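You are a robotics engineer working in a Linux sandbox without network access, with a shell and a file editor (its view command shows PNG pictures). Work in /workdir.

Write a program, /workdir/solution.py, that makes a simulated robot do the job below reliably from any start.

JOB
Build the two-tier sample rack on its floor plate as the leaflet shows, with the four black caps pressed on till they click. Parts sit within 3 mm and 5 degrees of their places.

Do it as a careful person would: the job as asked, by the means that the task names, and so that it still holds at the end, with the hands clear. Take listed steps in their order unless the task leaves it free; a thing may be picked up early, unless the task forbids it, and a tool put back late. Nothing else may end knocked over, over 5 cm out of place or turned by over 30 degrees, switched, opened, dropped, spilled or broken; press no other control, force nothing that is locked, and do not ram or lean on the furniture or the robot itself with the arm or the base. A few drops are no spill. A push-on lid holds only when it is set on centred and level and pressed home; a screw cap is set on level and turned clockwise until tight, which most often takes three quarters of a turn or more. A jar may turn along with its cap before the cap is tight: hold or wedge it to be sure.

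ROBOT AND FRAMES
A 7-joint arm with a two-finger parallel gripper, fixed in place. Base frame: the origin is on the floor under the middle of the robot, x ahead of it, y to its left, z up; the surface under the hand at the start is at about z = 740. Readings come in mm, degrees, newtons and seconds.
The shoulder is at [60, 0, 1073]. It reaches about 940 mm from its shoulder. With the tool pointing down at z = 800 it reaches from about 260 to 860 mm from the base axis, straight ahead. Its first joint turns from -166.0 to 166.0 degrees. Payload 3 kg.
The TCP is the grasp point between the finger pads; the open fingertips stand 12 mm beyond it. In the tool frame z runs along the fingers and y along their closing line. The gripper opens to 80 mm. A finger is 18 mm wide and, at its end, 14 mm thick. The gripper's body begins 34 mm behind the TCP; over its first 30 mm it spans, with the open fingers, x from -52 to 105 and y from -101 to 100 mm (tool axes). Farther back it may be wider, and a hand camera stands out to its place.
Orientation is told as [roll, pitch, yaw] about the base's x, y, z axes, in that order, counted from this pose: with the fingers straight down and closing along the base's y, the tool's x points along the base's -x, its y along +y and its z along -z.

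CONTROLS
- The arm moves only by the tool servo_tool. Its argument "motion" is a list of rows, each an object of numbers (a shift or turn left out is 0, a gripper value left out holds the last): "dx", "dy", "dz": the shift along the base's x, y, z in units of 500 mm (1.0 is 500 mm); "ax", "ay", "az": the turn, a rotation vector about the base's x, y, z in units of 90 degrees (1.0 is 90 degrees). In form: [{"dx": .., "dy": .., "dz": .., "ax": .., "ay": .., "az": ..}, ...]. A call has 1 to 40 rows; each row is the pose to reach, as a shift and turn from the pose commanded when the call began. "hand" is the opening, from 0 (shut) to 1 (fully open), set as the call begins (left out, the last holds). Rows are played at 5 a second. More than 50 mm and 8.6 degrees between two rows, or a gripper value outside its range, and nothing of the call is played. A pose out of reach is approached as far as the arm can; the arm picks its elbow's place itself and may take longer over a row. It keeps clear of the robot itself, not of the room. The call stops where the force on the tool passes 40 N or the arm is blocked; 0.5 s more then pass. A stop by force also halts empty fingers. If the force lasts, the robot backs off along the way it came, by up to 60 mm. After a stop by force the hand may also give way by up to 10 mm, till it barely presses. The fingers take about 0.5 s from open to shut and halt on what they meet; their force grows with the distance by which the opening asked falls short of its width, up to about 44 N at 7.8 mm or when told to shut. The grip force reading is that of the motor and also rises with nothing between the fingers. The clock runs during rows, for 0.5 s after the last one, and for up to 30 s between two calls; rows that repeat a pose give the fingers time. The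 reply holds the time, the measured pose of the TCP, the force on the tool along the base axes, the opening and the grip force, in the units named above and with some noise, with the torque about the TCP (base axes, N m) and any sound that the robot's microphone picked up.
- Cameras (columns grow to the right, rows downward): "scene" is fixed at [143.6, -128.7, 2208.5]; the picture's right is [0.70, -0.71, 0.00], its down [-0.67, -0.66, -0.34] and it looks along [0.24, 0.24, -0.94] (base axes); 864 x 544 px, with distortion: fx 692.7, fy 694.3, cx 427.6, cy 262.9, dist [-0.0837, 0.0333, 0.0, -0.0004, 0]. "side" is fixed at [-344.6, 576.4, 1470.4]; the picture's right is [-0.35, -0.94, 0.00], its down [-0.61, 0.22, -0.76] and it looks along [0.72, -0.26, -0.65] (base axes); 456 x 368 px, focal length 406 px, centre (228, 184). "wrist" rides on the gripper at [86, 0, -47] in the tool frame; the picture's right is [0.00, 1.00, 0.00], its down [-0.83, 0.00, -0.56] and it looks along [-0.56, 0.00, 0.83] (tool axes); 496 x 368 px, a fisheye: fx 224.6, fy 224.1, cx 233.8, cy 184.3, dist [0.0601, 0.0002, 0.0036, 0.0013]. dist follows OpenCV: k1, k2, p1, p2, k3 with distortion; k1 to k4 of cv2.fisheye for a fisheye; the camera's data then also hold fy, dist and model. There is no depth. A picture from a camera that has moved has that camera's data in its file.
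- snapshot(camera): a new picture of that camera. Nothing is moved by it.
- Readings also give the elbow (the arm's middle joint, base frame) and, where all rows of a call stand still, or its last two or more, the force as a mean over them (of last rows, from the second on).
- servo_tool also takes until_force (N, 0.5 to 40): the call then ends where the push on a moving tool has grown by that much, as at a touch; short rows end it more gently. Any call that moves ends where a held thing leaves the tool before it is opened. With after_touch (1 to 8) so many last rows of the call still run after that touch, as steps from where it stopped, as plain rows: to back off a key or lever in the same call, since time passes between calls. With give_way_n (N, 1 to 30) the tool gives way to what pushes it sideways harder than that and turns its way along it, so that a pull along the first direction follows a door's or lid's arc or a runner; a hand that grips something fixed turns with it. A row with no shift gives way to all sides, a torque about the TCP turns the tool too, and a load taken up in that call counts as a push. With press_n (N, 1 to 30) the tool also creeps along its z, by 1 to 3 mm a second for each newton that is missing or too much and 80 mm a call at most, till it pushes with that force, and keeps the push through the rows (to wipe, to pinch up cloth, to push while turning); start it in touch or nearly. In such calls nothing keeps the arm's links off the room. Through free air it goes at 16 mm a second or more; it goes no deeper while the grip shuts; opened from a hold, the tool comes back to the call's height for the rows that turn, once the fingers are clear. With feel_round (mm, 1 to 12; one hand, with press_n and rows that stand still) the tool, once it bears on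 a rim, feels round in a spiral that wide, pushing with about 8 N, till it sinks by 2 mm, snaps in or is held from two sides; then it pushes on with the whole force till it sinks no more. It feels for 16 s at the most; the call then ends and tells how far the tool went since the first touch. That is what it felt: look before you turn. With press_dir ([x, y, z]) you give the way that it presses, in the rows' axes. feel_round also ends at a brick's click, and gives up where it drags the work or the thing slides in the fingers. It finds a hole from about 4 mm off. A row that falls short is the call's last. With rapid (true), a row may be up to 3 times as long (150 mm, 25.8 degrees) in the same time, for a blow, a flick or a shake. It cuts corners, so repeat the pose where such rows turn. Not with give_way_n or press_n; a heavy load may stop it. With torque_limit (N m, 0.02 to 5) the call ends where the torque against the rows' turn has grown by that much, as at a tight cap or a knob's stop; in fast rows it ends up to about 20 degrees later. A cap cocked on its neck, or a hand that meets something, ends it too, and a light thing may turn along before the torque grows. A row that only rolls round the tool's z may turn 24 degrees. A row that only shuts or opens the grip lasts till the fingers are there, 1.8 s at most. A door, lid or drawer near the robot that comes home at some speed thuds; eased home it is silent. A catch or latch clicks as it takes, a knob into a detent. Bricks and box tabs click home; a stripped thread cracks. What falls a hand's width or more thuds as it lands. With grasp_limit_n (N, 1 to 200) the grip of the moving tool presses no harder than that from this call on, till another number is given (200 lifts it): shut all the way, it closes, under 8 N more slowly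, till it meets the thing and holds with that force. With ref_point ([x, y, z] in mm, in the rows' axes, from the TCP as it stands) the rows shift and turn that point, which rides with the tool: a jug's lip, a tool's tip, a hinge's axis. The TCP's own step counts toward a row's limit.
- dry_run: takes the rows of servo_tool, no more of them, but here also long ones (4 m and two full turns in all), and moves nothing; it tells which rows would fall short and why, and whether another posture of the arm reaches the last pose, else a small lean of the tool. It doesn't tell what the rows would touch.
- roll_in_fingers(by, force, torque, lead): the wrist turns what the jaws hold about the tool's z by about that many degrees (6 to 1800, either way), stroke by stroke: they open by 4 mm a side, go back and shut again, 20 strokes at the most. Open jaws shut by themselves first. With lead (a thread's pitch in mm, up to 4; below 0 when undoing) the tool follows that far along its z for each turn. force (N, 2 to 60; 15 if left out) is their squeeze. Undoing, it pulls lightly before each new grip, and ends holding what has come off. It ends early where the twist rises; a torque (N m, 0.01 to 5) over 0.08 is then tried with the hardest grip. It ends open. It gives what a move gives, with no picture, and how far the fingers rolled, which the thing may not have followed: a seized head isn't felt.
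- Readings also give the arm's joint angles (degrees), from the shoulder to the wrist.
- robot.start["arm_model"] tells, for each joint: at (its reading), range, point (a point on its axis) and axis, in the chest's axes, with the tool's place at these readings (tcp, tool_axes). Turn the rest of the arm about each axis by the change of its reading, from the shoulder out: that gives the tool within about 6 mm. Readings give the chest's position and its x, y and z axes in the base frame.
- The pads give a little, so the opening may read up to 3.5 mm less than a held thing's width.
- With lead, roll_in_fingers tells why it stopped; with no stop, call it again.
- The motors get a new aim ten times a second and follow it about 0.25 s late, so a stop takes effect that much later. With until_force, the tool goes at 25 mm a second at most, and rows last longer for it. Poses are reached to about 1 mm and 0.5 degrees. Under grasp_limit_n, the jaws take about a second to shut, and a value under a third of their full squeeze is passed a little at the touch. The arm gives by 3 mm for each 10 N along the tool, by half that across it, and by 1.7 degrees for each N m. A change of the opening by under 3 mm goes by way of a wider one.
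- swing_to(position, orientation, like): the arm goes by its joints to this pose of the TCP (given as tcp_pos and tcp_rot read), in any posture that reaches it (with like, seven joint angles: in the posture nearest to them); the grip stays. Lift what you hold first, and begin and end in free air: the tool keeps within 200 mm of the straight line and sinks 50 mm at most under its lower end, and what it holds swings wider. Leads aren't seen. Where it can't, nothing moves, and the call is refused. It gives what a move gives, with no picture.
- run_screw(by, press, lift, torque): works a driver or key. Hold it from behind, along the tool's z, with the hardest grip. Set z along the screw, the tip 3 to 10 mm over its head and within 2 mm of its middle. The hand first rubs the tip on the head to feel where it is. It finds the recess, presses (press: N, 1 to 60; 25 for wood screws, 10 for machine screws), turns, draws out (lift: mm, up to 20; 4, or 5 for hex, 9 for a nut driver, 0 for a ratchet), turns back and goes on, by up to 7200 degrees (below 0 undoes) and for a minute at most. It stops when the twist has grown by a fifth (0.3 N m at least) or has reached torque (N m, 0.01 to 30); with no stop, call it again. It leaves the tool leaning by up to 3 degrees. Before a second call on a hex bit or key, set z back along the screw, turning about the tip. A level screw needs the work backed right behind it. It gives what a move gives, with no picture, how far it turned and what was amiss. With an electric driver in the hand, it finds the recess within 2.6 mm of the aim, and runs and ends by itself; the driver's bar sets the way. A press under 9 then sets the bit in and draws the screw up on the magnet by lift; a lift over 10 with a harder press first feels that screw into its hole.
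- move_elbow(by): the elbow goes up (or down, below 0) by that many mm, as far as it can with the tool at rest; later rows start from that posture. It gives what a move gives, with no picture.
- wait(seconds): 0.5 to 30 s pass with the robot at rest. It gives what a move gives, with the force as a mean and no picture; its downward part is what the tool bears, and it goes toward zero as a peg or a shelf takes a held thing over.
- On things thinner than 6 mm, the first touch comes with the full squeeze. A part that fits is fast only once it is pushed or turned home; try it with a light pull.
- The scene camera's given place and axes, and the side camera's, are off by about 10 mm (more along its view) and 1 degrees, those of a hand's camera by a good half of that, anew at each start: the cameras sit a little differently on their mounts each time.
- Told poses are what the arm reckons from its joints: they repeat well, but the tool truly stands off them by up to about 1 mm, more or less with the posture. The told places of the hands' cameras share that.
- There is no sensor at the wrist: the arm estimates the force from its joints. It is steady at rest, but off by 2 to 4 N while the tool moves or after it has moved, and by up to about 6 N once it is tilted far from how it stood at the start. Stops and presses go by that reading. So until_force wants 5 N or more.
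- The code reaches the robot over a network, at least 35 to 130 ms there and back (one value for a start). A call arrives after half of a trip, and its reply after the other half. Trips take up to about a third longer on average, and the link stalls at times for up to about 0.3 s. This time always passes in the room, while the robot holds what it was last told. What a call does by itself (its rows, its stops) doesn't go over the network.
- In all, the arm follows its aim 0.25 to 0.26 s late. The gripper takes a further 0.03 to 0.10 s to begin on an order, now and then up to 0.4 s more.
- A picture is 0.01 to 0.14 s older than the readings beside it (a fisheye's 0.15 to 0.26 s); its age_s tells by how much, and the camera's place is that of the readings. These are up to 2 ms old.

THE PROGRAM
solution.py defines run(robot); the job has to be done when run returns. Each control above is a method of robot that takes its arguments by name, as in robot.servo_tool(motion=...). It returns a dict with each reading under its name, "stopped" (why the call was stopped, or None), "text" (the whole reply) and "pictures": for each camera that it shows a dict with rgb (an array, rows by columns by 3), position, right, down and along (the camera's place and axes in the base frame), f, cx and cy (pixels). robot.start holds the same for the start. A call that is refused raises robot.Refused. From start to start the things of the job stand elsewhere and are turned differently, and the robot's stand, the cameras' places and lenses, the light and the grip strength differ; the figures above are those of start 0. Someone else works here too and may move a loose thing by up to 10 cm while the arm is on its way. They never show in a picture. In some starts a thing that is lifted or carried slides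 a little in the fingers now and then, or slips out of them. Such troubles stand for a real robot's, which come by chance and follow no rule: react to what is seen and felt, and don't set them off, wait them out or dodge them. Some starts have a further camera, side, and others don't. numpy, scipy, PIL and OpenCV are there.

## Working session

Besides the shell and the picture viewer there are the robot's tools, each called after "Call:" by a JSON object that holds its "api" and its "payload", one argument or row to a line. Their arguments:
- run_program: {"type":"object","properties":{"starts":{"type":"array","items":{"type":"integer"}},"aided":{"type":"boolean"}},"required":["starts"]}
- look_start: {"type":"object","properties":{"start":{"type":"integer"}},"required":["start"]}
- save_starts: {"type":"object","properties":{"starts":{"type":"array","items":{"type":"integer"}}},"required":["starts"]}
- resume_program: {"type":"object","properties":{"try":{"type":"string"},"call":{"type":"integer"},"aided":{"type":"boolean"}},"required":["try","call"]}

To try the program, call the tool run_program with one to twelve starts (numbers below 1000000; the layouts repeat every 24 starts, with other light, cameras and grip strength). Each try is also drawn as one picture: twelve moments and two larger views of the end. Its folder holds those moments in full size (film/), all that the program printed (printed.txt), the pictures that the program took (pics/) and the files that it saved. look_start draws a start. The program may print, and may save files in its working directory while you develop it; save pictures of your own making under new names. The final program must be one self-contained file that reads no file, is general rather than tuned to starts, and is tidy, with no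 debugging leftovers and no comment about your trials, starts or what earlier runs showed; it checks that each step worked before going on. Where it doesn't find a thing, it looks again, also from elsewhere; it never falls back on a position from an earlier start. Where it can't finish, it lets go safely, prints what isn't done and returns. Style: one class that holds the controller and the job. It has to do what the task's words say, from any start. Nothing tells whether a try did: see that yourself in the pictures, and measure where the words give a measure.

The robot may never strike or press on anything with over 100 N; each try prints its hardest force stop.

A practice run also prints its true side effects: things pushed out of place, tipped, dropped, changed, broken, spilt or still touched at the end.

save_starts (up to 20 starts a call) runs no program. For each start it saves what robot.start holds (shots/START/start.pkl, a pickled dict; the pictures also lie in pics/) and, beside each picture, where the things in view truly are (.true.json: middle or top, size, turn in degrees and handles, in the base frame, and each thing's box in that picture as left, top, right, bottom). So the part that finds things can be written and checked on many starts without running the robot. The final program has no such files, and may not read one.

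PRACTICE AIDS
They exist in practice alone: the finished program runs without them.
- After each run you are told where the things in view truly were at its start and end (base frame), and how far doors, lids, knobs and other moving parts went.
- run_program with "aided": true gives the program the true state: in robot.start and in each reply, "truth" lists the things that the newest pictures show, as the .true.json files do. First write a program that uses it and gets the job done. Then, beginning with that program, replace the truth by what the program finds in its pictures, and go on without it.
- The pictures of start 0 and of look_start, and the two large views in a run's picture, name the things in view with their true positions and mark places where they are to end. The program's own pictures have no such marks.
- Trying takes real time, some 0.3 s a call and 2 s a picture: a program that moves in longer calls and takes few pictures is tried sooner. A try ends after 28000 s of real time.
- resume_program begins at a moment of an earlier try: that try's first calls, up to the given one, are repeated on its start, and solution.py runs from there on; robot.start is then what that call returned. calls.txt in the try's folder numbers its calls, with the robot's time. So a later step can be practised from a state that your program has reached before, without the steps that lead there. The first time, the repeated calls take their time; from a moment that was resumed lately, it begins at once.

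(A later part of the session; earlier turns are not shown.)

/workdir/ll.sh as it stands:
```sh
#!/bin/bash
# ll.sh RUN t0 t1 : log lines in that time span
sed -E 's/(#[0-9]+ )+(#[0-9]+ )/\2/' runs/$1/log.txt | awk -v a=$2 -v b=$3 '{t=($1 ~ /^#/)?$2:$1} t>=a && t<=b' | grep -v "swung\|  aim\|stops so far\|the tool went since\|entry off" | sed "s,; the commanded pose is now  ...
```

```bash
cd /workdir; W=170 ./ll.sh 030_start1 640 800;  W=170 ./ll.sh 030_start1 1689 1760; W=170 ./ll.sh 030_start1 2300 2420; W=170 ./ll.sh 030_start8 290 365
```

```text
#64  640 refit bar None [701,134,740] by 0.27 q 0.98
 640 aside frame None [511,49,749] 79
 640 PICK frame tilt 91 [439,26,776,-1.3,-1.2,93] grasp [-12,50,46] open 35 cost 6.68
#65  644 refit frame None [520,180,766] by 0.65 q 0.9
 650 width 17 off [-0.3,-0.0,-0.0] [0.6,-0.1,-0.6]
#66  655 in hand by [-1.0,0.4,0.6] [-0.1,0.2,0.0] q 0.83
 660 set down at 0.99 [0.9,0.1,-2.6] tilt 79 [442,14,771,7.9,-8.0,45]
#71  681 missing {}
#76  703 refit beam None [382,234,740] by 26 q 0.09
 703 found beam [374,224,740] 0.0 rack 135
 703 missing {}
 703 aside frame None [511,49,749] 79
 703 PICK frame tilt 78 [526,7.9,760,-2.4,2.3,51] grasp [0.0,-50,58] open 27 cost 5.4
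#77  713 refit frame None [510,48,749] by 0.69 q 0.88
 719 width 18 off [0.2,0.5,0.2] [-1.1,-1.9,0.7]
#78  722 in hand by [-0.4,0.2,0.4] [-0.2,-0.1,-0.0] q 0.78
 727 set down at 0.67 [0.4,1.2,-2.7] tilt 79 [528,8.0,760,-3.0,2.6,51]
#83  749 missing {}
 749 aside frame None [511,49,749] 79
 749 PICK frame tilt 78 [527,8.0,761,-2.7,2.2,51] grasp [0.0,-50,58] open 27 cost 5.4
#84  756 refit frame None [510,49,749] by 0.49 q 0.89
 762 width 17 off [0.2,-0.4,0.7] [-0.8,-1.4,0.3]
#85  764 in hand by [-0.3,0.5,0.6] [-0.5,-0.2,-0.2] q 0.8
 770 set down at 0.69 [-1.3,-1.0,2.4] tilt 79 [528,8.0,760,-3.3,2.5,51]
#90  791 missing {}
 791 aside frame None [511,49,749] 79
 791 PICK frame tilt 78 [527,8.1,761,-2.9,2.1,51] grasp [0.0,-50,58] open 27 cost 5.41
#91  799 refit frame None [511,50,749] by 0.6 q 0.9
#237 1689 missing {}
1689 aside frame None [511,49,749] 79
1689 PICK frame tilt 78 [527,8.0,761,-2.9,2.1,51] grasp [0.0,-50,58] open 27 cost 5.41
#238 1697 refit frame None [511,50,749] by 0.72 q 0.88
1703 width 18 off [-0.3,0.3,0.2] [1.5,-1.7,1.6]
1705 TROUBLE a frame slipped out of the fingers 
1706   >> stopped in row 1: the held thing left the tool [583,73,820] 0.0
#243 1725 found frame [496,50,749] 78 rack 275
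1725 missing {}
1725 aside frame None [569,43,740] 0.0
1725 PICK frame tilt 78 [453,15,762,-9.6,16,210] grasp [-2.6,50,53] open 27 cost 4.66
#244 1738 refit frame None [496,49,749] by 0.89 q 0.64
1744 width 17 off [-0.2,-0.2,-0.4] [-2.1,0.1,0.1]
#245 1750 in hand by [0.6,0.4,-1.0] [-0.1,0.2,-0.3] q 0.8
1756 set down at 0.52 [0.0,0.5,-2.0] tilt 0.0 [557,7.3,792,-55,-23,112]
#310 2312 rack by [0.2,-0.4,0.0] -0.36 q 0.67
2312 missing {}
2312 aside frame None [586,283,740] 0.0
2312 PICK frame tilt 90 [638,31,759,25,-15,58] grasp [10,50,52] open 35 cost 5.53
#311 2320 refit frame None [654,388,748] by 2.56 q 0.81
2326 width 17 off [0.1,0.2,-0.3] [0.5,-1.2,-0.3]
#312 2334 in hand by [1.5,-0.7,-2.1] [0.2,0.1,0.4] q 0.89
2339 set down at 0.89 [0.0,-1.5,-2.8] tilt 0.0 [649,27,790,60,2.5,-87]
#313 2344 refit frame None [586,284,740] by 1.59 q 0.91
2344 PICK frame tilt 0.0 [598,28,829,-0.0,0.0,181] grasp [0.0,0.0,89] open 30 cost 0.43
#314 2354 refit frame None [586,283,740] by 1.11 q 0.68
2360 width 12 off [0.1,0.2,-0.3] [-0.3,-1.1,1.0]
2364   >> stopped in row 12: the held thing left the tool [541,327,975] 0.0
2364 TROUBLE a frame slipped out of the fingers 
#319 2386 found frame [566,301,749] 78 rack 162
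2386 missing {}
2386 aside frame None [589,270,740] 0.0
2386 PICK frame tilt 78 [597,23,765,15,-10,56] grasp [-5.2,50,55] open 27 cost 4.59
#320 2399 refit frame None [566,302,749] by 1.02 q 0.84
2404 width 17 off [0.1,-0.2,-0.1] [-1.9,-1.0,0.1]
#321 2412 in hand by [0.8,-0.7,-0.2] [0.4,-0.3,0.7] q 0.86
2418 set down at 0.95 [-1.8,-1.5,-5.1] tilt 0.0 [548,28,795,52,-29,-118]
 291 INJECTED DROP bollard [162,-109,184]
 296   >> heard: thud [670,-23,989] 44
 297 TROUBLE a bollard slipped out of the fingers 
#40  319 rack by [0.1,-0.1,0.0] -0.12 q 0.73
 319 found bollard [615,-34,750] 90 rack 41
 319 missing {}
 319 aside bollard None None None
 319 aside bollard None None None
 319 TROUBLE no bollard can be got at 
#45  364 rack by [0.2,0.0,0.0] 0.02 q 0.74
 364 found bollard [615,-34,750] 90 rack 41
 364 missing {}
 364 aside bollard None None None
 364 aside bollard None None None
 364 TROUBLE no bollard can be got at 
```

```bash
cd /workdir && wc -l src/*.py && cat src/g_plan.py
```

```text
   173 src/a_geom.py
   129 src/b_parts.py
    62 src/c_view.py
    34 src/d_colour.py
   118 src/e_fit.py
   304 src/f_find.py
   364 src/g_plan.py
   813 src/h_job.py
    25 src/i_dev.py
  2022 total
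# ---------------------------------------------------------------- the arm

UP, DOWN = np.array([0.0, 0.0, 1.0]), turn(0, 180)
SHOULDER = np.array([60.0, 0.0, 1073.0])
UPPER_ARM, FOREARM, WRIST_BACK, WRIST_ASIDE = 326.6, 392.8, 210.0, 88.0
UPPER_ARM_KINK, FOREARM_KINK, MID_YAW = 14.6, 12.1, 45.0
# The last stretch of the way to a part, which the hand goes along its fingers.
RUN_IN = 45.0


def tool_pose(reading):
    pose = shift(*reading['tcp_pos'])
    pose[:3, :3] = Rotation.from_euler('xyz', reading['tcp_rot'], degrees=True).as_matrix()
    return pose @ DOWN


def polar(tool):
    """A tool pose as seen from the shoulder: radius, bearing, height, two leans and yaw."""
    offset = tool[:2, 3] - SHOULDER[:2]
    local = turn(0, 0, -heading(offset)) @ tool @ DOWN
    lean = unit(np.cross(UP, local[:3, 2])) * tilt(local)
    yaw = wrap(heading((turn(*-lean) @ local)[:3, 0]), posture(tool).twist)
    return np.r_[norm(offset), heading(offset), tool[2, 3], lean[:2], yaw]


def from_polar(radius, bearing, z, lean_aside=0.0, lean_inward=0.0, yaw=0.0):
    return (shift(*SHOULDER[:2]) @ turn(0, 0, bearing) @ shift(radius, 0, z)
            @ turn(lean_aside, lean_inward) @ turn(0, 0, yaw) @ DOWN)


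def span(tools):
    """How near the wrist can be to the shoulder at these tool poses."""
    behind = tools[..., :3, 3] - WRIST_BACK * tools[..., :3, 2] - SHOULDER
    return norm(behind - WRIST_ASIDE * across(behind, tools[..., :3, 2]))


def corner_angle(one, other, opposite):
    """The angle between two sides of a triangle."""
    return np.degrees(np.arccos(np.clip((one ** 2 + other ** 2 - opposite ** 2) / (2 * one * other), -1, 1)))


def posture(tools):
    """With the elbow on top: the wrist as seen from the shoulder, the axes of the forearm and of the wrist's
    hinge, and how far the wrist is bent and the tool twisted."""
    axis = tools[..., :3, 2]
    behind = tools[..., :3, 3] - WRIST_BACK * axis - SHOULDER
    aside = ahead = unit(np.cross(axis, np.cross(UP, behind)))
    for _ in range(3):
        wrist = behind - WRIST_ASIDE * aside
        dip = np.radians(corner_angle(norm(wrist), FOREARM, UPPER_ARM) + FOREARM_KINK)[..., None]
        forearm = np.cos(dip) * unit(wrist) - np.sin(dip) * across(UP, unit(wrist))
        aside = across(forearm + 0.6 * ramp(dot(forearm, axis), 0.8, 0.95)[..., None] * ahead, axis)
    bend = heading([dot(forearm, axis), dot(forearm, aside) * np.sign(dot(aside, ahead))])
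    twist = wrap(heading([-dot(aside, tools[..., :3, 0]), -dot(aside, tools[..., :3, 1])]), MID_YAW)
    return SimpleNamespace(wrist=wrist, forearm=forearm, hinge=np.cross(aside, axis), bend=bend, twist=twist)


def joint_angles(tool):
    arm = posture(tool)
    left = unit(np.cross(UP, arm.wrist))
    upper = heading([arm.wrist[2], norm(arm.wrist[:2])]) - corner_angle(norm(arm.wrist), UPPER_ARM, FOREARM)
    elbow = 180 - corner_angle(UPPER_ARM, FOREARM, norm(arm.wrist)) + UPPER_ARM_KINK + FOREARM_KINK
    roll = heading([left @ arm.hinge, np.cross(left, arm.hinge) @ arm.forearm])
    return np.array([heading(arm.wrist), upper - UPPER_ARM_KINK, 0, elbow, roll, arm.bend, -arm.twist])


def strain(tools):
    """How awkward these tool poses are for the arm; infinite where they are out of reach."""
    arm, length, lean = posture(tools), span(tools), 180 - tilt(tools)
    twist, farthest = abs(arm.twist - MID_YAW), np.maximum(length, span(tools @ shift(0, 0, -RUN_IN)))
    cost = (lean / 30 + 0.3 * ramp(length, 230, 185) + 0.3 * ramp(farthest, 690, 716) + 0.4 * ramp(twist, 120, 158)
            + ramp(lean, 15, 30) * (2 * ramp(arm.bend, 35, 10) + ramp(twist, 120, 158)))
    possible = (185 < length) & (farthest < 716) & (lean < 62) & (twist < 158) & (arm.bend > np.minimum(lean - 20, 10))
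    return np.where(possible & (arm.bend < 170), cost, np.inf)


def into_reach(tool, nearest=220, farthest=712):
    """The pose, moved toward the robot or away from it till it is well within reach."""
    outward = unit(tool[:2, 3] - SHOULDER[:2])
    for _ in range(100):
        length = span(tool)
        if nearest < length < farthest:
            break
        tool = shift(*outward * (4 if length < 400 else -4)) @ tool
    return tool


def arm_balls(tool):
    """The middles and radii of balls that make up the wrist and the forearm, which bulges along the wrist's hinge."""
    arm = posture(tool)
    balls = np.array([(back, 0, 60) for back in (0, 60, 120, 180, 240)] + [(0, 82, 50), (60, 85, 40), (120, 70, 45)])
    return SHOULDER + arm.wrist + balls[:, :2] @ [-arm.forearm, arm.hinge], balls[:, 2]


# ---------------------------------------------------------------- room

AMPLE = 12.0


def obstacles(bodies):
    """The points along the bodies' edges, and the bodies that have wide faces."""
    points = np.vstack([apply(pose, shape.points) for shape, pose in bodies])
    cells = np.round(points / 2.5).astype(int) @ (1, 2000, 4000000)
    return SimpleNamespace(points=points[np.unique(cells, return_index=True)[1]],
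                           boards=[(shape, pose) for shape, pose in bodies if shape.radius > 120])


def near_to(points, corners):
    """Those of the points that lie near the box round the corners."""
    return points[((points > corners.min(0) - AMPLE) & (points < corners.max(0) + AMPLE)).all(1)]


def room(shape, poses, around):
    """About the least gap, up to an ample one, that a shape keeps from the obstacles in these poses."""
    points, gap = near_to(around.points, np.vstack([apply(pose, shape.corners) for pose in poses])), AMPLE
    for pose in poses:
        gap = distance(shape, near_to(apply(inverse(pose), points), shape.corners)).min(initial=gap)
        for board, at in around.boards:
            gap = distance(board, near_to(apply(inverse(at) @ pose, shape.points), board.corners)).min(initial=gap)
        if gap < 0:
            break
    return gap


def hand_room(tool, opening, around):
    """The least gap that the hand and the arm have at this pose, and the hand as it draws back or rises from there."""
    hand = hand_shape(round(opening))
    if apply(tool, hand.corners)[:, 2].min() < BENCH_Z + 1.5:
        return 0.0
    middles, radii = arm_balls(tool)
    high = around.points[around.points[:, 2] > middles[:, 2].min() - 90]
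    gaps = [norm(high[:, None] - middles).min(0, initial=np.inf)]
    gaps += [distance(board, apply(inverse(at), middles)) for board, at in around.boards]
    poses = [tool @ shift(0, 0, -length) for length in (0, 8, 20, 35, 55, 80, 110, 150, 200, 260)]
    poses += [shift(0, 0, length) @ tool for length in (10, 25, 45, 70, 100, 140, 190) if tilt(tool) < 175]
    return min((np.min(gaps, axis=0) - radii).min() - 10, room(hand, poses, around))


def is_covered(kind, pose, bodies):
    """Whether one of the bodies lies over a part."""
    points = apply(pose, SHAPES[kind].points[::2])
    eye = points.mean(0) + 1e5 * UP
    return (cast_all(bodies, eye, unit(points - eye))[0] < norm(points - eye) - 3).mean() > 0.06


# ---------------------------------------------------------------- grasps

RELEASE = 9.0
# The turns in which a part is set down on its way to standing upright, the last stage first.
# A cap that is set on its edge and a bar that is set on its end tip over to upright.
STAGES = {
    'frame': [[turn()], [turn(0, -90), turn(0, 79)], [turn(90), turn(-90)]],
    'beam': [[turn()], [turn(0, 90)], [turn(90), turn(-90)]],
    'bar': [[turn(), turn(90)], [turn(0, 180)], [turn(0, 90), turn(0, -90)]],
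    'bollard': [[turn()], [turn(0, 90)], [turn(0, 180)]],
    'cap': [[turn(), turn(0, 15)], [turn(0, 90), turn(0, 105)], [turn(0, 180)]],
}


def holds(kind):
    """Where the fingers can close on a part: point, closing axis, width and cost. A cost over 1 is no hold to build with."""
    if kind == 'frame':
        return ([((0, y, 89), 0, 12, abs(y) / 80) for y in (0, -12, 12, -24, 24)]
                + [((0, y, z), axis, 17.6, 1.2) for y in (-POST_Y, POST_Y) for z in range(10, 96, 6) for axis in (0, 1)])
    if kind == 'beam':
        return ([((x, 0, 12), 1, 12, abs(abs(x) - 20) / 70) for x in range(-60, 61, 20)]
                + [((x, 0, 9), 1, 12, 1.6) for x in (-85, 85)]
                + [((x, y, 9), 2, 18, 1.2 + abs(x) / 100) for x in (0, -50, 50, -58, 58, -85, 85) for y in (-3, 3)])
    if kind == 'bar':
        return [((x, y, z), axis, width, cost + abs(y) / 40) for y in (0, -15, 15, -30, 30, -45, 45)
                for x, z, axis, width, cost in ((0, 11.5, 0, 26, 0), (0, 6, 0, 24, 1.2), (-4, 8, 2, 16, 1.2), (4, 8, 2, 16, 1.2))]
    if kind == 'bollard':
        return [((0, 0, z), 1, 20, abs(z - 34) / 50) for z in (12, 17, 22, 28, 34)]
    return [((0, 0, z), 1, 19, cost) for z, cost in ((21, 0), (15, 1.2), (9, 1.2))]


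@lru_cache(maxsize=None)
def grasps(kind):
    """The poses of the tool in a part's frame in which it can hold the part, with the openings that fit round it."""
    shape, found = SHAPES[kind], []
    caps = [(SHAPES['cap'], shift(0, y, TIER)) for y in (-POST_Y, POST_Y) if kind == 'frame']
    pad, part = box(np.linspace(-8, 8, 5), [0], np.linspace(-6, 11, 8)), obstacles([(shape, np.eye(4))] + caps)
    for (point, axis, width, cost), flip, lean, back in product(holds(kind), (0, 180), range(0, 360, 15), range(0, 13, 3)):
        closing = [turn(0, 0, 90), turn(), turn(90)][axis] @ turn(0, 0, flip)
        pose = shift(*point) @ closing @ turn(0, lean) @ DOWN @ shift(0, 0, -back)
        layers = pad + np.outer([1.5 - width / 2, width / 2 - 1.5, -0.6 - width / 2, width / 2 + 0.6], (0, 1, 0))[:, None]
        shares = (distance(shape, apply(pose, layers.reshape(-1, 3))) < 0).reshape(4, -1).mean(1)
        if shares[:2].min() > 0.2 and not shares[2:].any():
            openings = [width + spare for spare in (18, 10) if room(hand_shape(round(width + spare)), [pose], part) > 1.5]
            if width + 10 in openings:
                found.append(SimpleNamespace(pose=pose, width=width, openings=openings, exact=cost < 1 and tilt(pose) > 148,
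                                             cost=cost + back / 30 + ramp(shares[:2].min(), 0.5, 0.1)))
    return found


def on_bench(kind, spots, rests):
    """Poses of a part on these spots of the bench, in these turns and facing every way."""
    shape = SHAPES[kind]
    rests = [rest @ shift(*-shape.middle) for rest in rests]
    return [shift(*spot - UP * apply(rest, shape.corners)[:, 2].min()) @ turn(0, 0, yaw) @ rest
            for spot, rest, yaw in product(spots, rests, range(0, 360, 30))]


def settled(kind, pose):
    """The pose in which a part that is set down on the bench like this comes to rest."""
    return set_level(kind, pose, 0) if kind == 'cap' else pose


def pose_costs(tools, tried):
    """The strain of tool poses, more for those that were tried before, and their twists."""
    costs, twists = np.full(tools.shape[:-2], np.inf), np.zeros(tools.shape[:-2])
    above = (tilt(tools) > 118) & ((tools[..., 2, :3] @ hand_shape(20).corners.T).min(-1) + tools[..., 2, 3] > BENCH_Z + 2)
    times = sum((abs(tools[above] - pose) < (0.3, 0.3, 0.3, 10)).all((1, 2)) for pose in tried)
    costs[above] = strain(tools[above]) + np.take([0, 0.7, 3, np.inf], times, mode='clip')
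    twists[above] = posture(tools[above]).twist
    return costs, twists


def plan_transfer(kind, pose, ends, bodies, tried=(), exact=False, accept=lambda end: True):
    """The best way to take a part from its pose and to set it down in one of the ends, or None.

    It is made of a grasp, the tool's pose when it takes the part, the hand's opening before that, and the end.
    """
    options, around = [grasp for grasp in grasps(kind) if grasp.exact or not exact], obstacles(bodies)
    takes, puts = (np.array(poses)[:, None] @ [grasp.pose for grasp in options] for poses in (like_poses(kind, pose), ends))
    (take_cost, take_twist), (put_cost, put_twist) = pose_costs(takes, tried), pose_costs(puts, tried)
    costs = (np.array([grasp.cost for grasp in options]) + take_cost[:, None] + put_cost
             + (abs(take_twist[:, None] - put_twist) + abs(put_twist - MID_YAW)) / 900 + tilt(np.array(ends))[:, None] / 20)
    openings, checked = {}, set()

    def tightness(tool, opening):
        gap = hand_room(tool, opening, around)
        return 1.5 * ramp(gap, AMPLE, 2) ** 2 if gap > 2 else np.inf

    while costs.min() < np.inf:
        start, end, number = np.unravel_index(costs.argmin(), costs.shape)
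        grasp = options[number]
        if (start, number) not in openings:
            cost, openings[start, number] = min((tightness(takes[start, number], opening) + 0.1 * rank, opening)
                                                for rank, opening in enumerate(grasp.openings))
            costs[start, :, number] += cost
        elif (end, number) not in checked:
            checked.add((end, number))
            costs[:, end, number] += tightness(puts[end, number], grasp.width + RELEASE)
        elif accept(ends[end]):
            return SimpleNamespace(grasp=grasp, tool=takes[start, number], opening=openings[start, number],
                                   end=ends[end], cost=costs[start, end, number])
        else:
            costs[:, end] = np.inf
    return None


def plan_aside(kind, pose, spots, bodies, tried=()):
    """A transfer to one of the spots that stands a part upright, or else brings it a stage nearer to that."""
    around, later = obstacles(bodies), []

    def accept(end):
        return room(SHAPES[kind], [end], around) > 8 and (
            not later or plan_transfer(kind, settled(kind, end), later, bodies))

    for rests in STAGES[kind]:
        plan = plan_transfer(kind, pose, on_bench(kind, spots, rests), bodies, tried, accept=accept)
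        if plan:
            return plan
        later += on_bench(kind, spots, rests)
    return None


def plan_lift(kind, pose, bodies):
    """The best way just to lift a part out from between the bodies, or None."""
    return None if is_covered(kind, pose, bodies) else plan_transfer(kind, pose, like_poses(kind, shift(0, 0, 1) @ pose), bodies)


def fingertips_on(point):
    """Tool poses, leaning and facing every way, that set the tips of the shut fingers on a point."""
    tools = []
    for aside, inward, yaw in product((0, -20, 20), (0, -20, 20, -30, 30, -42, -52), range(0, 360, 30)):
        tool = from_polar(0, heading(point - SHOULDER), 0, aside, inward, yaw)
        tips = apply(tool, box((-9, 9), (-14, 14), [12]))
        if abs(tool[2, 1]) < 0.2:
            tools.append(shift(*point - tips[tips[:, 2] < tips[:, 2].min() + 1].mean(0)) @ tool)
    return np.array(tools)


def plan_drag(kind, pose, bodies, tried, accept):
    """A way to draw a flat part under the fingertips to where it can be lifted, or None: the tool's pose and the pull."""
    shape, around, plans = SHAPES[kind], obstacles(bodies), []
    middle = apply(pose, shape.middle)
    top = middle + UP * (200 - cast(shape, pose, middle + 200 * UP, -UP[None])[0].clip(0, 200))
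    if kind == 'frame' or top[2] > BENCH_Z + 40:
        return None
    tools = fingertips_on(top)
    costs = pose_costs(tools, tried)[0]
    tools = [tools[n] for n in np.argsort(costs) if costs[n] < np.inf and hand_room(tools[n], 0, around) > 3]
    for length in (25, 50, 80, 120, 170):
        for way in range(0, 360, 30):
            pull = turn(0, 0, way)[:3, 0] * length
            path = [shift(*pull * share + 3 * UP) @ pose for share in np.linspace(0, 1, length // 10)[1:]]
            if accept(path[-1]) and room(shape, path, around) > 1.5:
                tool = next((tool for tool in tools if strain(shift(*pull) @ tool) < np.inf
                             and hand_room(shift(*pull) @ tool, 0, around) > 3), None)
                lift = tool is not None and plan_lift(kind, shift(*pull) @ pose, bodies)
                if lift:
                    plans.append(SimpleNamespace(tool=tool, pull=pull, cost=lift.cost + strain(tool) + length / 50))
        if any(plan.cost < strain(tools[0]) + length / 30 for plan in plans):
            break
    return min(plans, key=lambda plan: plan.cost, default=None)


# ---------------------------------------------------------------- routes

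def height_map(things, held):
    """The heights that a travelling hand has to clear, in cells of 10 mm round the robot. A loose frame may have been moved."""
    frames_known = sum(thing.kind == 'frame' for thing in things) == KIT['frame']
    heights = np.full((300, 300), BENCH_Z + (45 if frames_known else 130), np.float32)
    for thing in (thing for thing in things if thing is not held):
        points = apply(thing.pose, SHAPES[thing.kind].points)
        margin = 11 if thing.kind == 'frame' and thing.place is None else 3
        for top in np.linspace(points[:, 2].max(), BENCH_Z, 12 if thing.kind == 'leaflet' else 1):
            upper = points[points[:, 2] > (top - 30 if thing.kind == 'leaflet' else 0)]
            hull = cv2.convexHull((upper[:, 1::-1] / 10 + 150).astype(np.int32))
            stamp = cv2.fillConvexPoly(np.zeros_like(heights), hull, float(top))
            heights = np.maximum(heights, cv2.polylines(stamp, [hull], True, float(top), 2 * margin + 1))
    return heights


def lift_needed(heights, tool, carried):
    """How far the tool has to rise for the arm, the hand and what it carries (points in the tool frame) to pass."""
    middles, radii = arm_balls(tool)
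    skin = middles[:, None] + radii[:, None, None] * box((-2, -1, 0, 1, 2), (-2, -1, 0, 1, 2), [-1])
    points = np.vstack([apply(tool, carried), skin.reshape(-1, 3)])
    cells = np.clip(points[:, :2] / 10 + 150, 0, 299).astype(int)
    return max(0.0, (heights[cells[:, 0], cells[:, 1]] + 15 - points[:, 2]).max())


def route(start, goal, heights, carried):
    """Poses that lead round the robot from start to goal, over everything in between."""
    one, two = polar(start), polar(goal)
    count = int(max(abs(two - one) / (25, 2.5, 60, 7, 7, 7))) + 2
    steps = np.linspace(one, two, count)
    for step, _ in product(steps, range(2)):
        step[2] += lift_needed(heights, into_reach(from_polar(*step)), carried)
    levels = ndimage.maximum_filter1d(steps[:, 2], 3)
    steps[:, 2] = np.minimum(np.maximum.accumulate(levels), np.maximum.accumulate(levels[::-1])[::-1])
    steps = np.vstack([np.linspace(one, steps[0], 5)[1:], steps[1:-1], np.linspace(steps[-1], two, 5)[:-1]])
    return [into_reach(from_polar(*step)) for step in steps] + [goal]


def viewpoint(camera_in_tool, target, side, slope, reach):
    """The tool pose in which the wrist camera looks down at the target from that side of the robot's bearing."""
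    yaw = heading(target - SHOULDER) + side
    tool = turn(0, 0, yaw) @ turn(0, slope - 90 + tilt(camera_in_tool)) @ DOWN
    return into_reach(shift(*target - apply(tool @ camera_in_tool, (0, 0, reach))) @ tool, 265)


def spaced(start, poses, stride):
    """Poses along the lines from start through these poses, at most a stride and 8 degrees apart."""
    corners = [start] + list(poses)
    legs = [np.r_[b[:3, 3] - a[:3, 3], turn_between(a, b)] for a, b in zip(corners, corners[1:])]
    marks = np.cumsum([0] + [max(norm(leg[:3]) / stride, norm(leg[3:]) / min(8, stride), 1e-6) for leg in legs])
    stops = np.interp(np.linspace(0, marks[-1], int(np.ceil(marks[-1])) + 1)[1:], marks, range(len(marks))) - 1e-9
    return [nudge(corners[int(at)], legs[int(at)] * (at % 1), corners[int(at)][:3, 3]) for at in stops]
```

```bash
cd /workdir && sed -n 1,420p src/h_job.py
```

```text
# ---------------------------------------------------------------- the job

def rack_places():
    """The leaflet's steps, part by part: the kind of the part and its pose on the plate."""
    places = [('bollard', shift(x, PIN_Y, PLATE_TOP)) for x in (-POST_X, POST_X)]
    for z in (PLATE_TOP, PLATE_TOP + TIER):
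        places += [('frame', shift(-POST_X, RACK_Y, z)), ('frame', shift(POST_X, RACK_Y, z) @ turn(0, 0, 180))]
        places += [('beam', shift(0, RACK_Y + y, z + POCKET_FLOOR)) for y in (POST_Y, -POST_Y)]
        places += [('bar', shift(x, RACK_Y, z + POCKET_FLOOR + 4.5)) for x in (0, -SLOT_PITCH, SLOT_PITCH)]
    return places + [('cap', shift(x, RACK_Y + y, PLATE_TOP + 2 * TIER))
                     for x in (-POST_X, POST_X) for y in (-POST_Y, POST_Y)]


def suits(thing, number):
    """Whether a part is of the right sort for this place: the frames that latch a cap belong in the upper tier."""
    return thing.kind != 'frame' or thing.latches == (PLACES[number][1][2, 3] > TIER)


def on_rail(seat):
    """The pose of a cap that is turned as on this seat, but stands on the middle of the frame's top rail."""
    return shift(*(0, 0, RAIL_TOP) - seat[:3, 3]) @ seat


PLACES = rack_places()
CAP_SEATS = [seat for y in (-POST_Y, POST_Y) for seat in like_poses('cap', shift(0, y, TIER))]
ROW_KEYS, STILL = ('dx', 'dy', 'dz', 'ax', 'ay', 'az'), [np.zeros(6)] * 3
# How far over its place a part hangs clear of the rack, and where it enters its guides.
CLEAR = {'bollard': 40, 'frame': 35, 'beam': 62, 'bar': 50, 'cap': 35}
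ENTRY = {'bollard': 29, 'frame': 25, 'beam': 35, 'bar': 19, 'cap': 25}
# How far off its place a part may be seen, and how far over it it may be felt, and still be home.
SEEN_HOME, FELT_HOME = 4.5, 7.5
HOVER, CAP_PRESS = 80.0, 25.0
# The frames look alike, but only two have spigots that latch a cap. On those, a cap rests this far over home
# till it is pressed.
LATCH_HEIGHT = 1.3
# How many actions may pass without a further part being built in, and how many of them a setback counts for.
PATIENCE, SETBACK = 70, 5


class RackBuilder:
    """Drives the arm and builds the rack. An action that goes wrong raises RuntimeError and is made good."""

    def __init__(self, robot):
        self.robot, self.reading = robot, robot.start
        picture = robot.start['pictures']['wrist']
        self.lens, self.mount = make_lens(picture), np.eye(4)
        self.camera = inverse(self.tool) @ camera_pose(picture)
        self.things, self.lost = [], [make_thing(kind, np.eye(4)) for kind in Counter(KIT).elements()]
        self.plate, self.holder, self.bench, self.clutter = None, None, None, None
        self.held, self.grasp, self.in_hand, self.grip_width = None, None, None, 0.0
        self.focus, self.tried, self.rounds, self.clicked, self.patience = None, [], 0, False, PATIENCE

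    def log(self, *words):  # DEV
        print('%4.0f' % self.reading['time'], *[np.round(w, 2 if np.ndim(w) == 0 else 1).tolist() if isinstance(w, (float, np.ndarray, np.floating)) else w for w in words], file=LOG, flush=True)  # DEV

    # ------------------------------------------------------------ what is known

    def bodies(self, *without):
        return [(SHAPES[kind], pose) for thing in all_but(self.things, without) for kind, pose in members(thing)]

    def loose(self, *kinds):
        return [thing for thing in self.things if thing.kind in (kinds or KIT) and thing.place is None]

    def built(self):
        return [thing for thing in self.things if thing.place is not None]

    def open_places(self):
        filled = [(kind, inverse(self.plate.pose) @ pose) for thing in self.built() for kind, pose in members(thing)]
        return [number for number, (wanted, place) in enumerate(PLACES)
                if not any(kind == wanted and pose_gap(kind, pose, place) < SEEN_HOME for kind, pose in filled)]

    def missing(self):
        return Counter(thing.kind for thing in self.lost)

    def add(self, kind, pose):
        """Takes note of a thing that is found. A part is the nearest of those that were lost."""
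        thing = min((thing for thing in self.lost if thing.kind == kind),
                    key=lambda thing: pose_gap(kind, thing.pose, pose), default=make_thing(kind, pose))
        if pose_gap(kind, thing.pose, pose) > 30 and not thing.caps:
            thing.latches = None
        thing.pose, thing.place, thing.seen_closely = pose, None, False
        self.things, self.lost = self.things + [thing], all_but(self.lost, [thing])
        return thing

    def forget(self, *things):
        self.things, self.lost = all_but(self.things, things), self.lost + list(things)

    def join(self, frame, cap):
        """A cap that has clicked is part of its frame from now on."""
        frame.caps.append(inverse(frame.pose) @ cap.pose)
        frame.latches, self.things = True, all_but(self.things, [cap])

    def unsorted_frames(self):
        """The loose frames of which it isn't known whether they latch a cap. Two of one sort tell the rest."""
        frames = [thing for thing in self.things if thing.kind == 'frame']
        for sort, frame in product((True, False), frames):
            if frame.latches is None and sum(other.latches is sort for other in frames) == 2:
                frame.latches = not sort
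        return [frame for frame in self.loose('frame') if frame.latches is None]

    def rack_middle(self):
        return apply(self.plate.pose, (0, RACK_Y, 10 * len(self.built())))

    def rack_distance(self, thing):
        """How far a part's middle lies outside the rack's posts."""
        local = apply(inverse(self.plate.pose), middle_of(thing))
        return norm(np.maximum(abs(local[:2] - (0, RACK_Y)) - (POST_X, POST_Y), 0))

    # ------------------------------------------------------------ moving

    @property
    def tool(self):
        return tool_pose(self.reading)

    def note(self, reading):
        """Takes in the robot's reply, and checks that a held part is still there."""
        way = np.subtract(reading['tcp_pos'], self.reading['tcp_pos'])
        self.reading = reading
        self.clicked |= 'snap' in reading['text'].partition('heard')[2]
        dev_reading(self)  # DEV
        if self.held:
            self.held.pose = self.tool @ self.in_hand
            if reading['width'] < self.grip_width - 5:
                lost, self.held = self.held, None
                self.forget(lost)
                self.focus, self.tried = (middle_of(lost) - unit(way) * min(norm(way), 110)) * (1, 1, 0), []
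                raise RuntimeError(f'a {lost.kind} slipped out of the fingers')

    def servo(self, steps, **options):
        """Plays rows, each a shift and a turn from where the tool is."""
        rows = [dict(zip(ROW_KEYS, map(float, np.divide(step, (500, 500, 500, 90, 90, 90))))) for step in steps]
        self.note(self.robot.servo_tool(motion=rows, **options))

    def move(self, poses, stride=45, rest=2, **options):
        """Goes through these poses, or past those that are just out of reach. False where a touch stopped it."""
        shortfalls = 0
        while poses:
            start = self.tool
            poses = spaced(start, poses, stride)
            batch = list(takewhile(lambda pose: norm(turn_between(start, pose)) < 150, poses[:38]))
            batch += batch[-1:] * rest * (len(batch) == len(poses))
            self.servo([np.r_[pose[:3, 3] - start[:3, 3], turn_between(start, pose)] for pose in batch], **options)
            if self.reading['stopped']:
                return False
            short_row = re.search(r'out of reach.*?row (\d+)', self.reading['text'])
            if short_row and not is_near(self.tool, batch[-1], 3, 2):
                batch, shortfalls = batch[:int(short_row[1])], shortfalls + 1
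                if shortfalls > 6 or not is_near(self.tool, batch[-1], 25, 8):
                    self.tried += self.tried[-1:]
                    raise RuntimeError('a pose was out of reach')
            poses = poses[len(batch):]
        return True

    def set_hand(self, opening):
        self.servo(STILL, hand=float(opening / 80))

    def carried(self):
        """Points of the open hand and of what it holds, in the tool frame."""
        points = hand_shape(80).points[::3]
        return np.vstack([points, apply(self.in_hand, SHAPES[self.held.kind].points[::3])]) if self.held else points

    def raised(self, pose, way=UP):
        """The pose, moved this way till it is clear of everything, and brought within reach."""
        heights, carried = height_map(self.things, self.held), self.carried()
        for _ in range(2):
            pose = shift(*way * lift_needed(heights, into_reach(pose), carried) / way[2]) @ pose
        return into_reach(shift(0, 0, lift_needed(heights, into_reach(pose), carried)) @ pose)

    def travel(self, goal, **options):
        dev_drop(self, route(self.tool, goal, height_map(self.things, self.held), self.carried()))  # DEV
        if not self.move(route(self.tool, goal, height_map(self.things, self.held), self.carried()), **options):
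            self.focus = self.tool[:3, 3]
            raise RuntimeError('the hand was stopped on its way')

    def hover(self, pose, way=UP, **options):
        """Travels as near to a pose as is clear of everything."""
        self.travel(self.raised(pose, way), **options)
        self.right_elbow()

    def right_elbow(self):
        """The arm lets its elbow drift aside; this brings it back on top, in steps so small that the tool stays put.

        Close to the robot, it is set a little to that side on which the forearm keeps clear of the shoulder.
        """
        start, arm, cramped = self.reading, posture(self.tool), span(self.tool) < 235
        goal = joint_angles(self.tool) + cramped * np.array([-22, 0, 26, 0, 15, 0, -10])
        aside = abs((start['elbow'] - SHOULDER) @ unit(np.cross(UP, arm.wrist)))
        if arm.bend > 15 and (aside > 30 or abs(start['joint angles'][2] - goal[2]) > (15 if cramped else 40)):
            with suppress(self.robot.Refused):
                for angles in np.linspace(start['joint angles'], goal, int(aside / 80) + 2)[1:]:
                    self.note(self.robot.swing_to(position=start['tcp_pos'], orientation=start['tcp_rot'],
                                                  like=angles.tolist()))
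            self.log('swung', aside, 'to', (self.reading['elbow'] - SHOULDER) @ unit(np.cross(UP, arm.wrist)), self.reading['joint angles'], 'in', self.reading['time'] - start['time'])  # DEV

    # ------------------------------------------------------------ seeing

    def look(self, margin=5):
        shot = self.robot.snapshot(camera='wrist')
        picture = shot['pictures']['wrist']
        dev_picture(self, picture, shot)  # DEV
        clear = clear_of_hand(self.lens, self.camera @ self.mount, self.reading['width'], margin)
        return make_view(picture, self.lens, camera_pose(picture) @ self.mount, clear)

    def look_from(self, poses, margin=5):
        views = []
        for pose in poses:
            self.hover(pose, unit(UP - 2 * (pose @ self.camera)[:3, 2]), hand=1.0)
            views.append(self.look(margin))
        return views

    def look_at(self, spot, stations, margin=5):
        """Pictures of a spot from these stations: each a side, a slope and a distance."""
        return self.look_from([viewpoint(self.camera, spot, *station) for station in stations], margin)

    def overview(self, spot, margin=5):
        """Pictures of the whole bench round this spot, from higher than anything on it."""
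        bearing = heading(spot - SHOULDER) + 12 * self.next_round()
        inner = [from_polar(390, bearing + side, 1040, 0, 10) for side in (56, 28, 0, -28, -56)]
        outer = [from_polar(620, bearing + side, 1050, -10, 3, 70) for side in (-62, -36, -10, 16, 42)]
        return self.look_from(inner + outer, margin)

    def next_round(self):
        """0, 1 and -1 in turn, so that one round of pictures is not taken from where the last one was."""
        self.rounds += 1
        return self.rounds % 3 - 1

    def survey(self):
        """Finds the plate, checks the camera's mount against it, and then finds everything else."""
        lenses = [(picture, make_lens(picture)) for picture in self.robot.start['pictures'].values()]
        views = [make_view(picture, lens, camera_pose(picture), lens.field) for picture, lens in lenses]
        rough = (self.plate.pose if self.plate else find_board(views, 'plate', (400, 0), 700))[:3, 3]
        self.things, self.mount = [], np.eye(4)
        views = self.overview(rough, 14)
        self.lens.bench = bench_tone([view.rgb for view in views])
        for view in views:
            view.colours = classify(view.rgb, self.lens.bench)
        self.plate = self.add('plate', find_board(views, 'plate', rough, 400))
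        middle = self.plate.pose[:3, 3]
        leaflet = self.add('leaflet', find_board(views, 'leaflet', middle, 600))
        views += self.look_at(middle, [(90, 56, 290), (165, 75, 270), (80, 80, 235), (0, 50, 280), (0, 82, 230),
                                       (-85, 60, 290)], 14)
        self.mount, self.plate.pose = fit_mount(views, label_forward(views, self.plate.pose))
        self.log('mount', self.mount[:3, 3], turn_between(np.eye(4), self.mount), 'plate', self.plate.pose[:3, 3], heading(self.plate.pose[:3, 0]), 'q', fit(views, SHAPES['plate'], self.plate.pose, LEVEL, reaches=())[1])  # DEV
        if fit(views, SHAPES['plate'], self.plate.pose, LEVEL, reaches=())[1] < SURE['plate']:
            raise RuntimeError('the floor plate was not found')
        self.holder = self.add('holder', find_board(views, 'holder', middle, 600))
        for thing in leaflet, self.holder:
            thing.pose = fit(views, SHAPES[thing.kind], thing.pose, LEVEL, self.bodies(thing), (10, 6, 4, 3, 2))[0]
        self.bench = find_bench(views, middle)
        self.find_missing(views, middle, 720, 148)
        self.clutter = find_clutter(views, self.bench, self.bodies())

    def find_missing(self, views, centre, radius, height):
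        if self.missing():
            space = carve(views, centre, radius, height, self.bench)
            for thing in self.things:
                for member in members(thing):
                    clear_space(space, *member)
            for kind in filter(self.missing().get, KIT):
                for pose in find(views, space, kind, self.missing()[kind], self.bodies()):
                    self.add(kind, pose)
                    if self.clutter is not None or tilt(pose) > 15: self.log('found', kind, pose[:3, 3], tilt(pose), 'rack', self.rack_distance(self.things[-1]))  # DEV
        self.log('missing', dict(self.missing()))  # DEV

    def refit(self, views, thing):
        """Updates a loose part's pose. False where the views don't show a part there."""
        def fit_from(x):
            return fit(views, SHAPES[thing.kind], thing.pose @ shift(x), LEVEL if level else (4, 4, 1, 1, 1, 3),
                       self.bodies(thing), (12, 8, 5, 3, 2) if len(views) == 1 else (6, 4, 3, 2))

        level = len(views) == 1 or abs(thing.pose[2, :3]).max() > 0.99999
        pose, quality = fit_from(0)
        if thing.kind == 'beam' and thing.place is None and quality < 0.9:
            pose, quality = max(map(fit_from, range(-90, 91, 10)), key=lambda result: result[1])
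        if len(views) == 1 or quality < SURE[thing.kind]: self.log('refit', thing.kind, thing.place, pose[:3, 3], 'by', pose_gap(thing.kind, pose, thing.pose), 'q', quality)  # DEV
        if quality < 0.85 * SURE[thing.kind]:
            return False
        if thing.place is None:
            thing.pose = pose
        return pose_gap(thing.kind, pose, thing.pose) < SEEN_HOME

    def refit_rack(self, views, guess=np.eye(4), reaches=(8, 4, 2)):
        """Updates the pose of the plate and of all that is built on it. False where the views don't show it."""
        rack = [self.plate] + self.built()
        bodies = [(SHAPES[kind], guess @ pose) for thing in rack for kind, pose in members(thing)]
        move, quality = fit_group(views, bodies, LEVEL, self.bodies(*rack), reaches, np.eye(3), bodies[0][1][:3, 3])
        self.log('rack by', apply(move @ guess, self.plate.pose[:3, 3]) - self.plate.pose[:3, 3], heading((move @ guess)[:3, 0]), 'q', quality)  # DEV
        if quality > SURE['plate']:
            for thing in rack:
                thing.pose = move @ guess @ thing.pose
        return quality > SURE['plate']

    def review(self, views, things, spot):
        """Checks these parts, and the rack if it is near, against views of a spot, and looks there for missing parts.

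        A part of the rack counts as there while its colour is. Only a bar can be shifted short of falling out.
        """
        if norm(spot[:2] - self.plate.pose[:2, 3]) < 240 and not self.refit_rack(views):
            rough = find_board(views, 'plate', self.plate.pose[:3, 3], 320)
            rough = rough @ turn(0, 0, 180 * (rough[:3, 0] @ self.plate.pose[:3, 0] < 0))
            self.refit_rack(views, rough @ inverse(self.plate.pose), (14, 10, 6, 4, 2))
        there = [thing for thing in things
                 if thing.place is not None and presence(views, thing.kind, thing.pose, self.bodies(thing)) > -0.1]
        fast = [thing for thing in there if thing.kind != 'bar' or is_covered('bar', thing.pose, self.bodies(thing))]
        unseen = [thing for thing in all_but(things, fast) if not self.refit(views, thing)]
        self.forget(*unseen)
        self.find_missing(views, spot, 300, 280)
        for thing in all_but(there, self.things):
            if not overlaps(thing.kind, thing.pose, self.bodies()):
                self.things, self.lost = self.things + [thing], all_but(self.lost, [thing])

    def look_around(self, spot):
        """Looks anew at all that lies round a spot."""
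        def near(things):
            return [thing for thing in things if norm((middle_of(thing) - spot)[:2]) < 200]

        spot, turned = np.r_[spot[:2], np.clip(spot[2], BENCH_Z + 10, BENCH_Z + 140)], 22 * self.next_round()
        stations = [(-85, 62, 280), (0, 80, 260), (0, 55, 280), (85, 62, 280), (165, 70, 270)]
        views = self.look_at(spot, [(side + turned, slope, reach) for side, slope, reach in stations])
        self.review(views, near(self.loose() + self.built()), spot)
        for thing in near(self.loose()):
            thing.seen_closely = True

    def search(self, spot):
        """Looks for the parts that are missing: round this spot, and then all over the bench."""
        if self.missing():
            self.look_around(spot)
        if self.missing():
            self.find_missing(self.overview(self.plate.pose[:3, 3]), self.plate.pose[:3, 3], 720, 148)

    def comb_bench(self, kind):
        """Looks closely at one patch of the bench after another till a part of this kind turns up."""
        middle = self.plate.pose[:3, 3]
        spots = apply(self.plate.pose, box(range(-520, 521, 260), range(-260, 261, 260), [0]))
        for spot in sorted(spots[inside_by(self.bench, spots) > 0], key=lambda spot: norm(spot - middle)):
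            count = self.missing()[kind]
            self.look_around(spot)
            if self.missing()[kind] < count:
                return
        self.patience -= PATIENCE / 3
        raise RuntimeError(f'no further {kind} is to be found')

    # ------------------------------------------------------------ handling

    def approach(self, thing, tool, opening):
        """Brings the hand over a part and looks that it still lies there. Gives the tool's pose at the part."""
        on_part, over = inverse(thing.pose) @ tool, into_reach(tool @ shift(0, 0, -HOVER), 190)
        trusted, thing.seen_closely = thing.seen_closely, False
        self.focus = middle_of(thing)
        self.tried.append(tool)
        self.hover(over, -tool[:3, 2], hand=float(opening / 80))
        if not is_near(self.tool, over, 25, 5) and not self.move([over], 5, until_force=10):
            raise RuntimeError(f'the hand met something over a {thing.kind}')
        views = [self.look()]
        if not (self.refit(views, thing) if thing.place is None else self.refit_rack(views)) and not trusted:
            raise RuntimeError(f'a {thing.kind} is not where it was')
        if hand_room(thing.pose @ on_part, opening, obstacles(self.bodies(thing))) < 0.5:
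            raise RuntimeError(f'there is no room beside a {thing.kind}')
        return thing.pose @ on_part

    def pick(self, thing, plan):
        self.log('PICK', thing.kind, 'tilt', tilt(thing.pose), polar(plan.tool), 'grasp', plan.grasp.pose[:3, 3], 'open', plan.opening, 'cost', plan.cost)  # DEV
        tool = self.approach(thing, plan.tool, plan.opening)
        way = [into_reach(tool @ shift(0, 0, -RUN_IN), 178, 717), tool @ shift(0, 0, -25), tool]
        if not self.move(way, 5, until_force=10) or not is_near(self.tool, tool, 3, 2):
            raise RuntimeError(f'the fingers did not get round a {thing.kind}')
        self.set_hand(0)
        self.log('width', self.reading['width'], 'off', apply(inverse(tool), self.tool[:3, 3]), self.reading['contact_force'])  # DEV
        if not -3.5 < self.reading['width'] - plan.grasp.width < 2:
            self.set_hand(plan.opening)
            self.forget(thing)
            raise RuntimeError(f'the fingers missed a {thing.kind}')
        self.held, self.grasp, self.grip_width = thing, plan.grasp, self.reading['width']
        thing.place, self.clicked = None, False
        self.in_hand = shift(*apply(inverse(self.tool), tool[:3, 3]) * (1, 0, 1)) @ inverse(plan.grasp.pose)
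        self.tried.append(plan.end @ plan.grasp.pose)
        if not self.move([shift(0, 0, 25) @ self.tool], 8, 0):
            raise RuntimeError(f'a {thing.kind} is caught')

    def holding_at(self, pose, height=0.0):
        """The tool pose that holds the part this high over a pose."""
        return shift(0, 0, height) @ pose @ inverse(self.in_hand)

    def easiest(self, base, places):
        """Those places, given on this base, to which the arm can bring the held part; the easiest first."""
        tools = np.array([self.holding_at(base @ place) for place in places])
        costs, twists = pose_costs(tools, ())
        costs += abs(twists - posture(self.tool).twist) / 400 + tilt(np.array(places)) / 15
        return [places[number] for number in np.argsort(costs) if costs[number] < np.inf]

    def height_over(self, pose):
        return self.held.pose[2, 3] - pose[2, 3]

    def refit_held(self, view):
        """Updates the pose of the part in the fingers, in which it may have sunk and, if it is long, tipped."""
        slack, pitches = (0.05, 0.3, 3, 0.05, 0.05, 0.3), [0]
        if self.held.kind in ('frame', 'beam'):
            slack, pitches = ((0.05, 0.3, 3, 0.05, 3, 0.3), [0]) if self.grasp.exact else ((2, 1, 2, 1, 3, 1), [0, -12, 12])
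        fits = [fit([view], SHAPES[self.held.kind], self.tool @ turn(0, pitch) @ self.in_hand, slack,
                    self.bodies(self.held), (12, 12, 8, 5, 3, 2), self.tool[:3, :3], self.tool[:3, 3]) for pitch in pitches]
        pose, quality = max(fits, key=lambda result: result[1])
        change = inverse(self.tool) @ pose @ inverse(self.in_hand)  # DEV
        self.log('in hand by', change[:3, 3], turn_between(np.eye(4), change), 'q', quality)  # DEV
        if quality > 0.3:
            self.held.pose, self.in_hand = pose, inverse(self.tool) @ pose

    def let_go(self):
        """Takes the push off the part, opens the fingers a little and draws them back."""
        if self.reading['contact_force'][2] > 6:
            self.servo([(0, 0, min(3, 0.3 * (self.reading['contact_force'][2] - 4)), 0, 0, 0)])
        thing, self.held = self.held, None
        self.set_hand(self.grip_width + RELEASE)
        self.move([self.tool @ shift(0, 0, -30), into_reach(self.tool @ shift(0, 0, -70), 190)], 15)
        return thing

    def set_down(self, pose):
        """Sets the held part on the bench, feels that it has left the fingers, and looks how it has come to rest."""
        self.hover(self.holding_at(pose, 40))
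        self.refit_held(self.look(2))
        self.move([self.holding_at(pose, 30), self.holding_at(pose, 9)], 5, 0, until_force=8)
```

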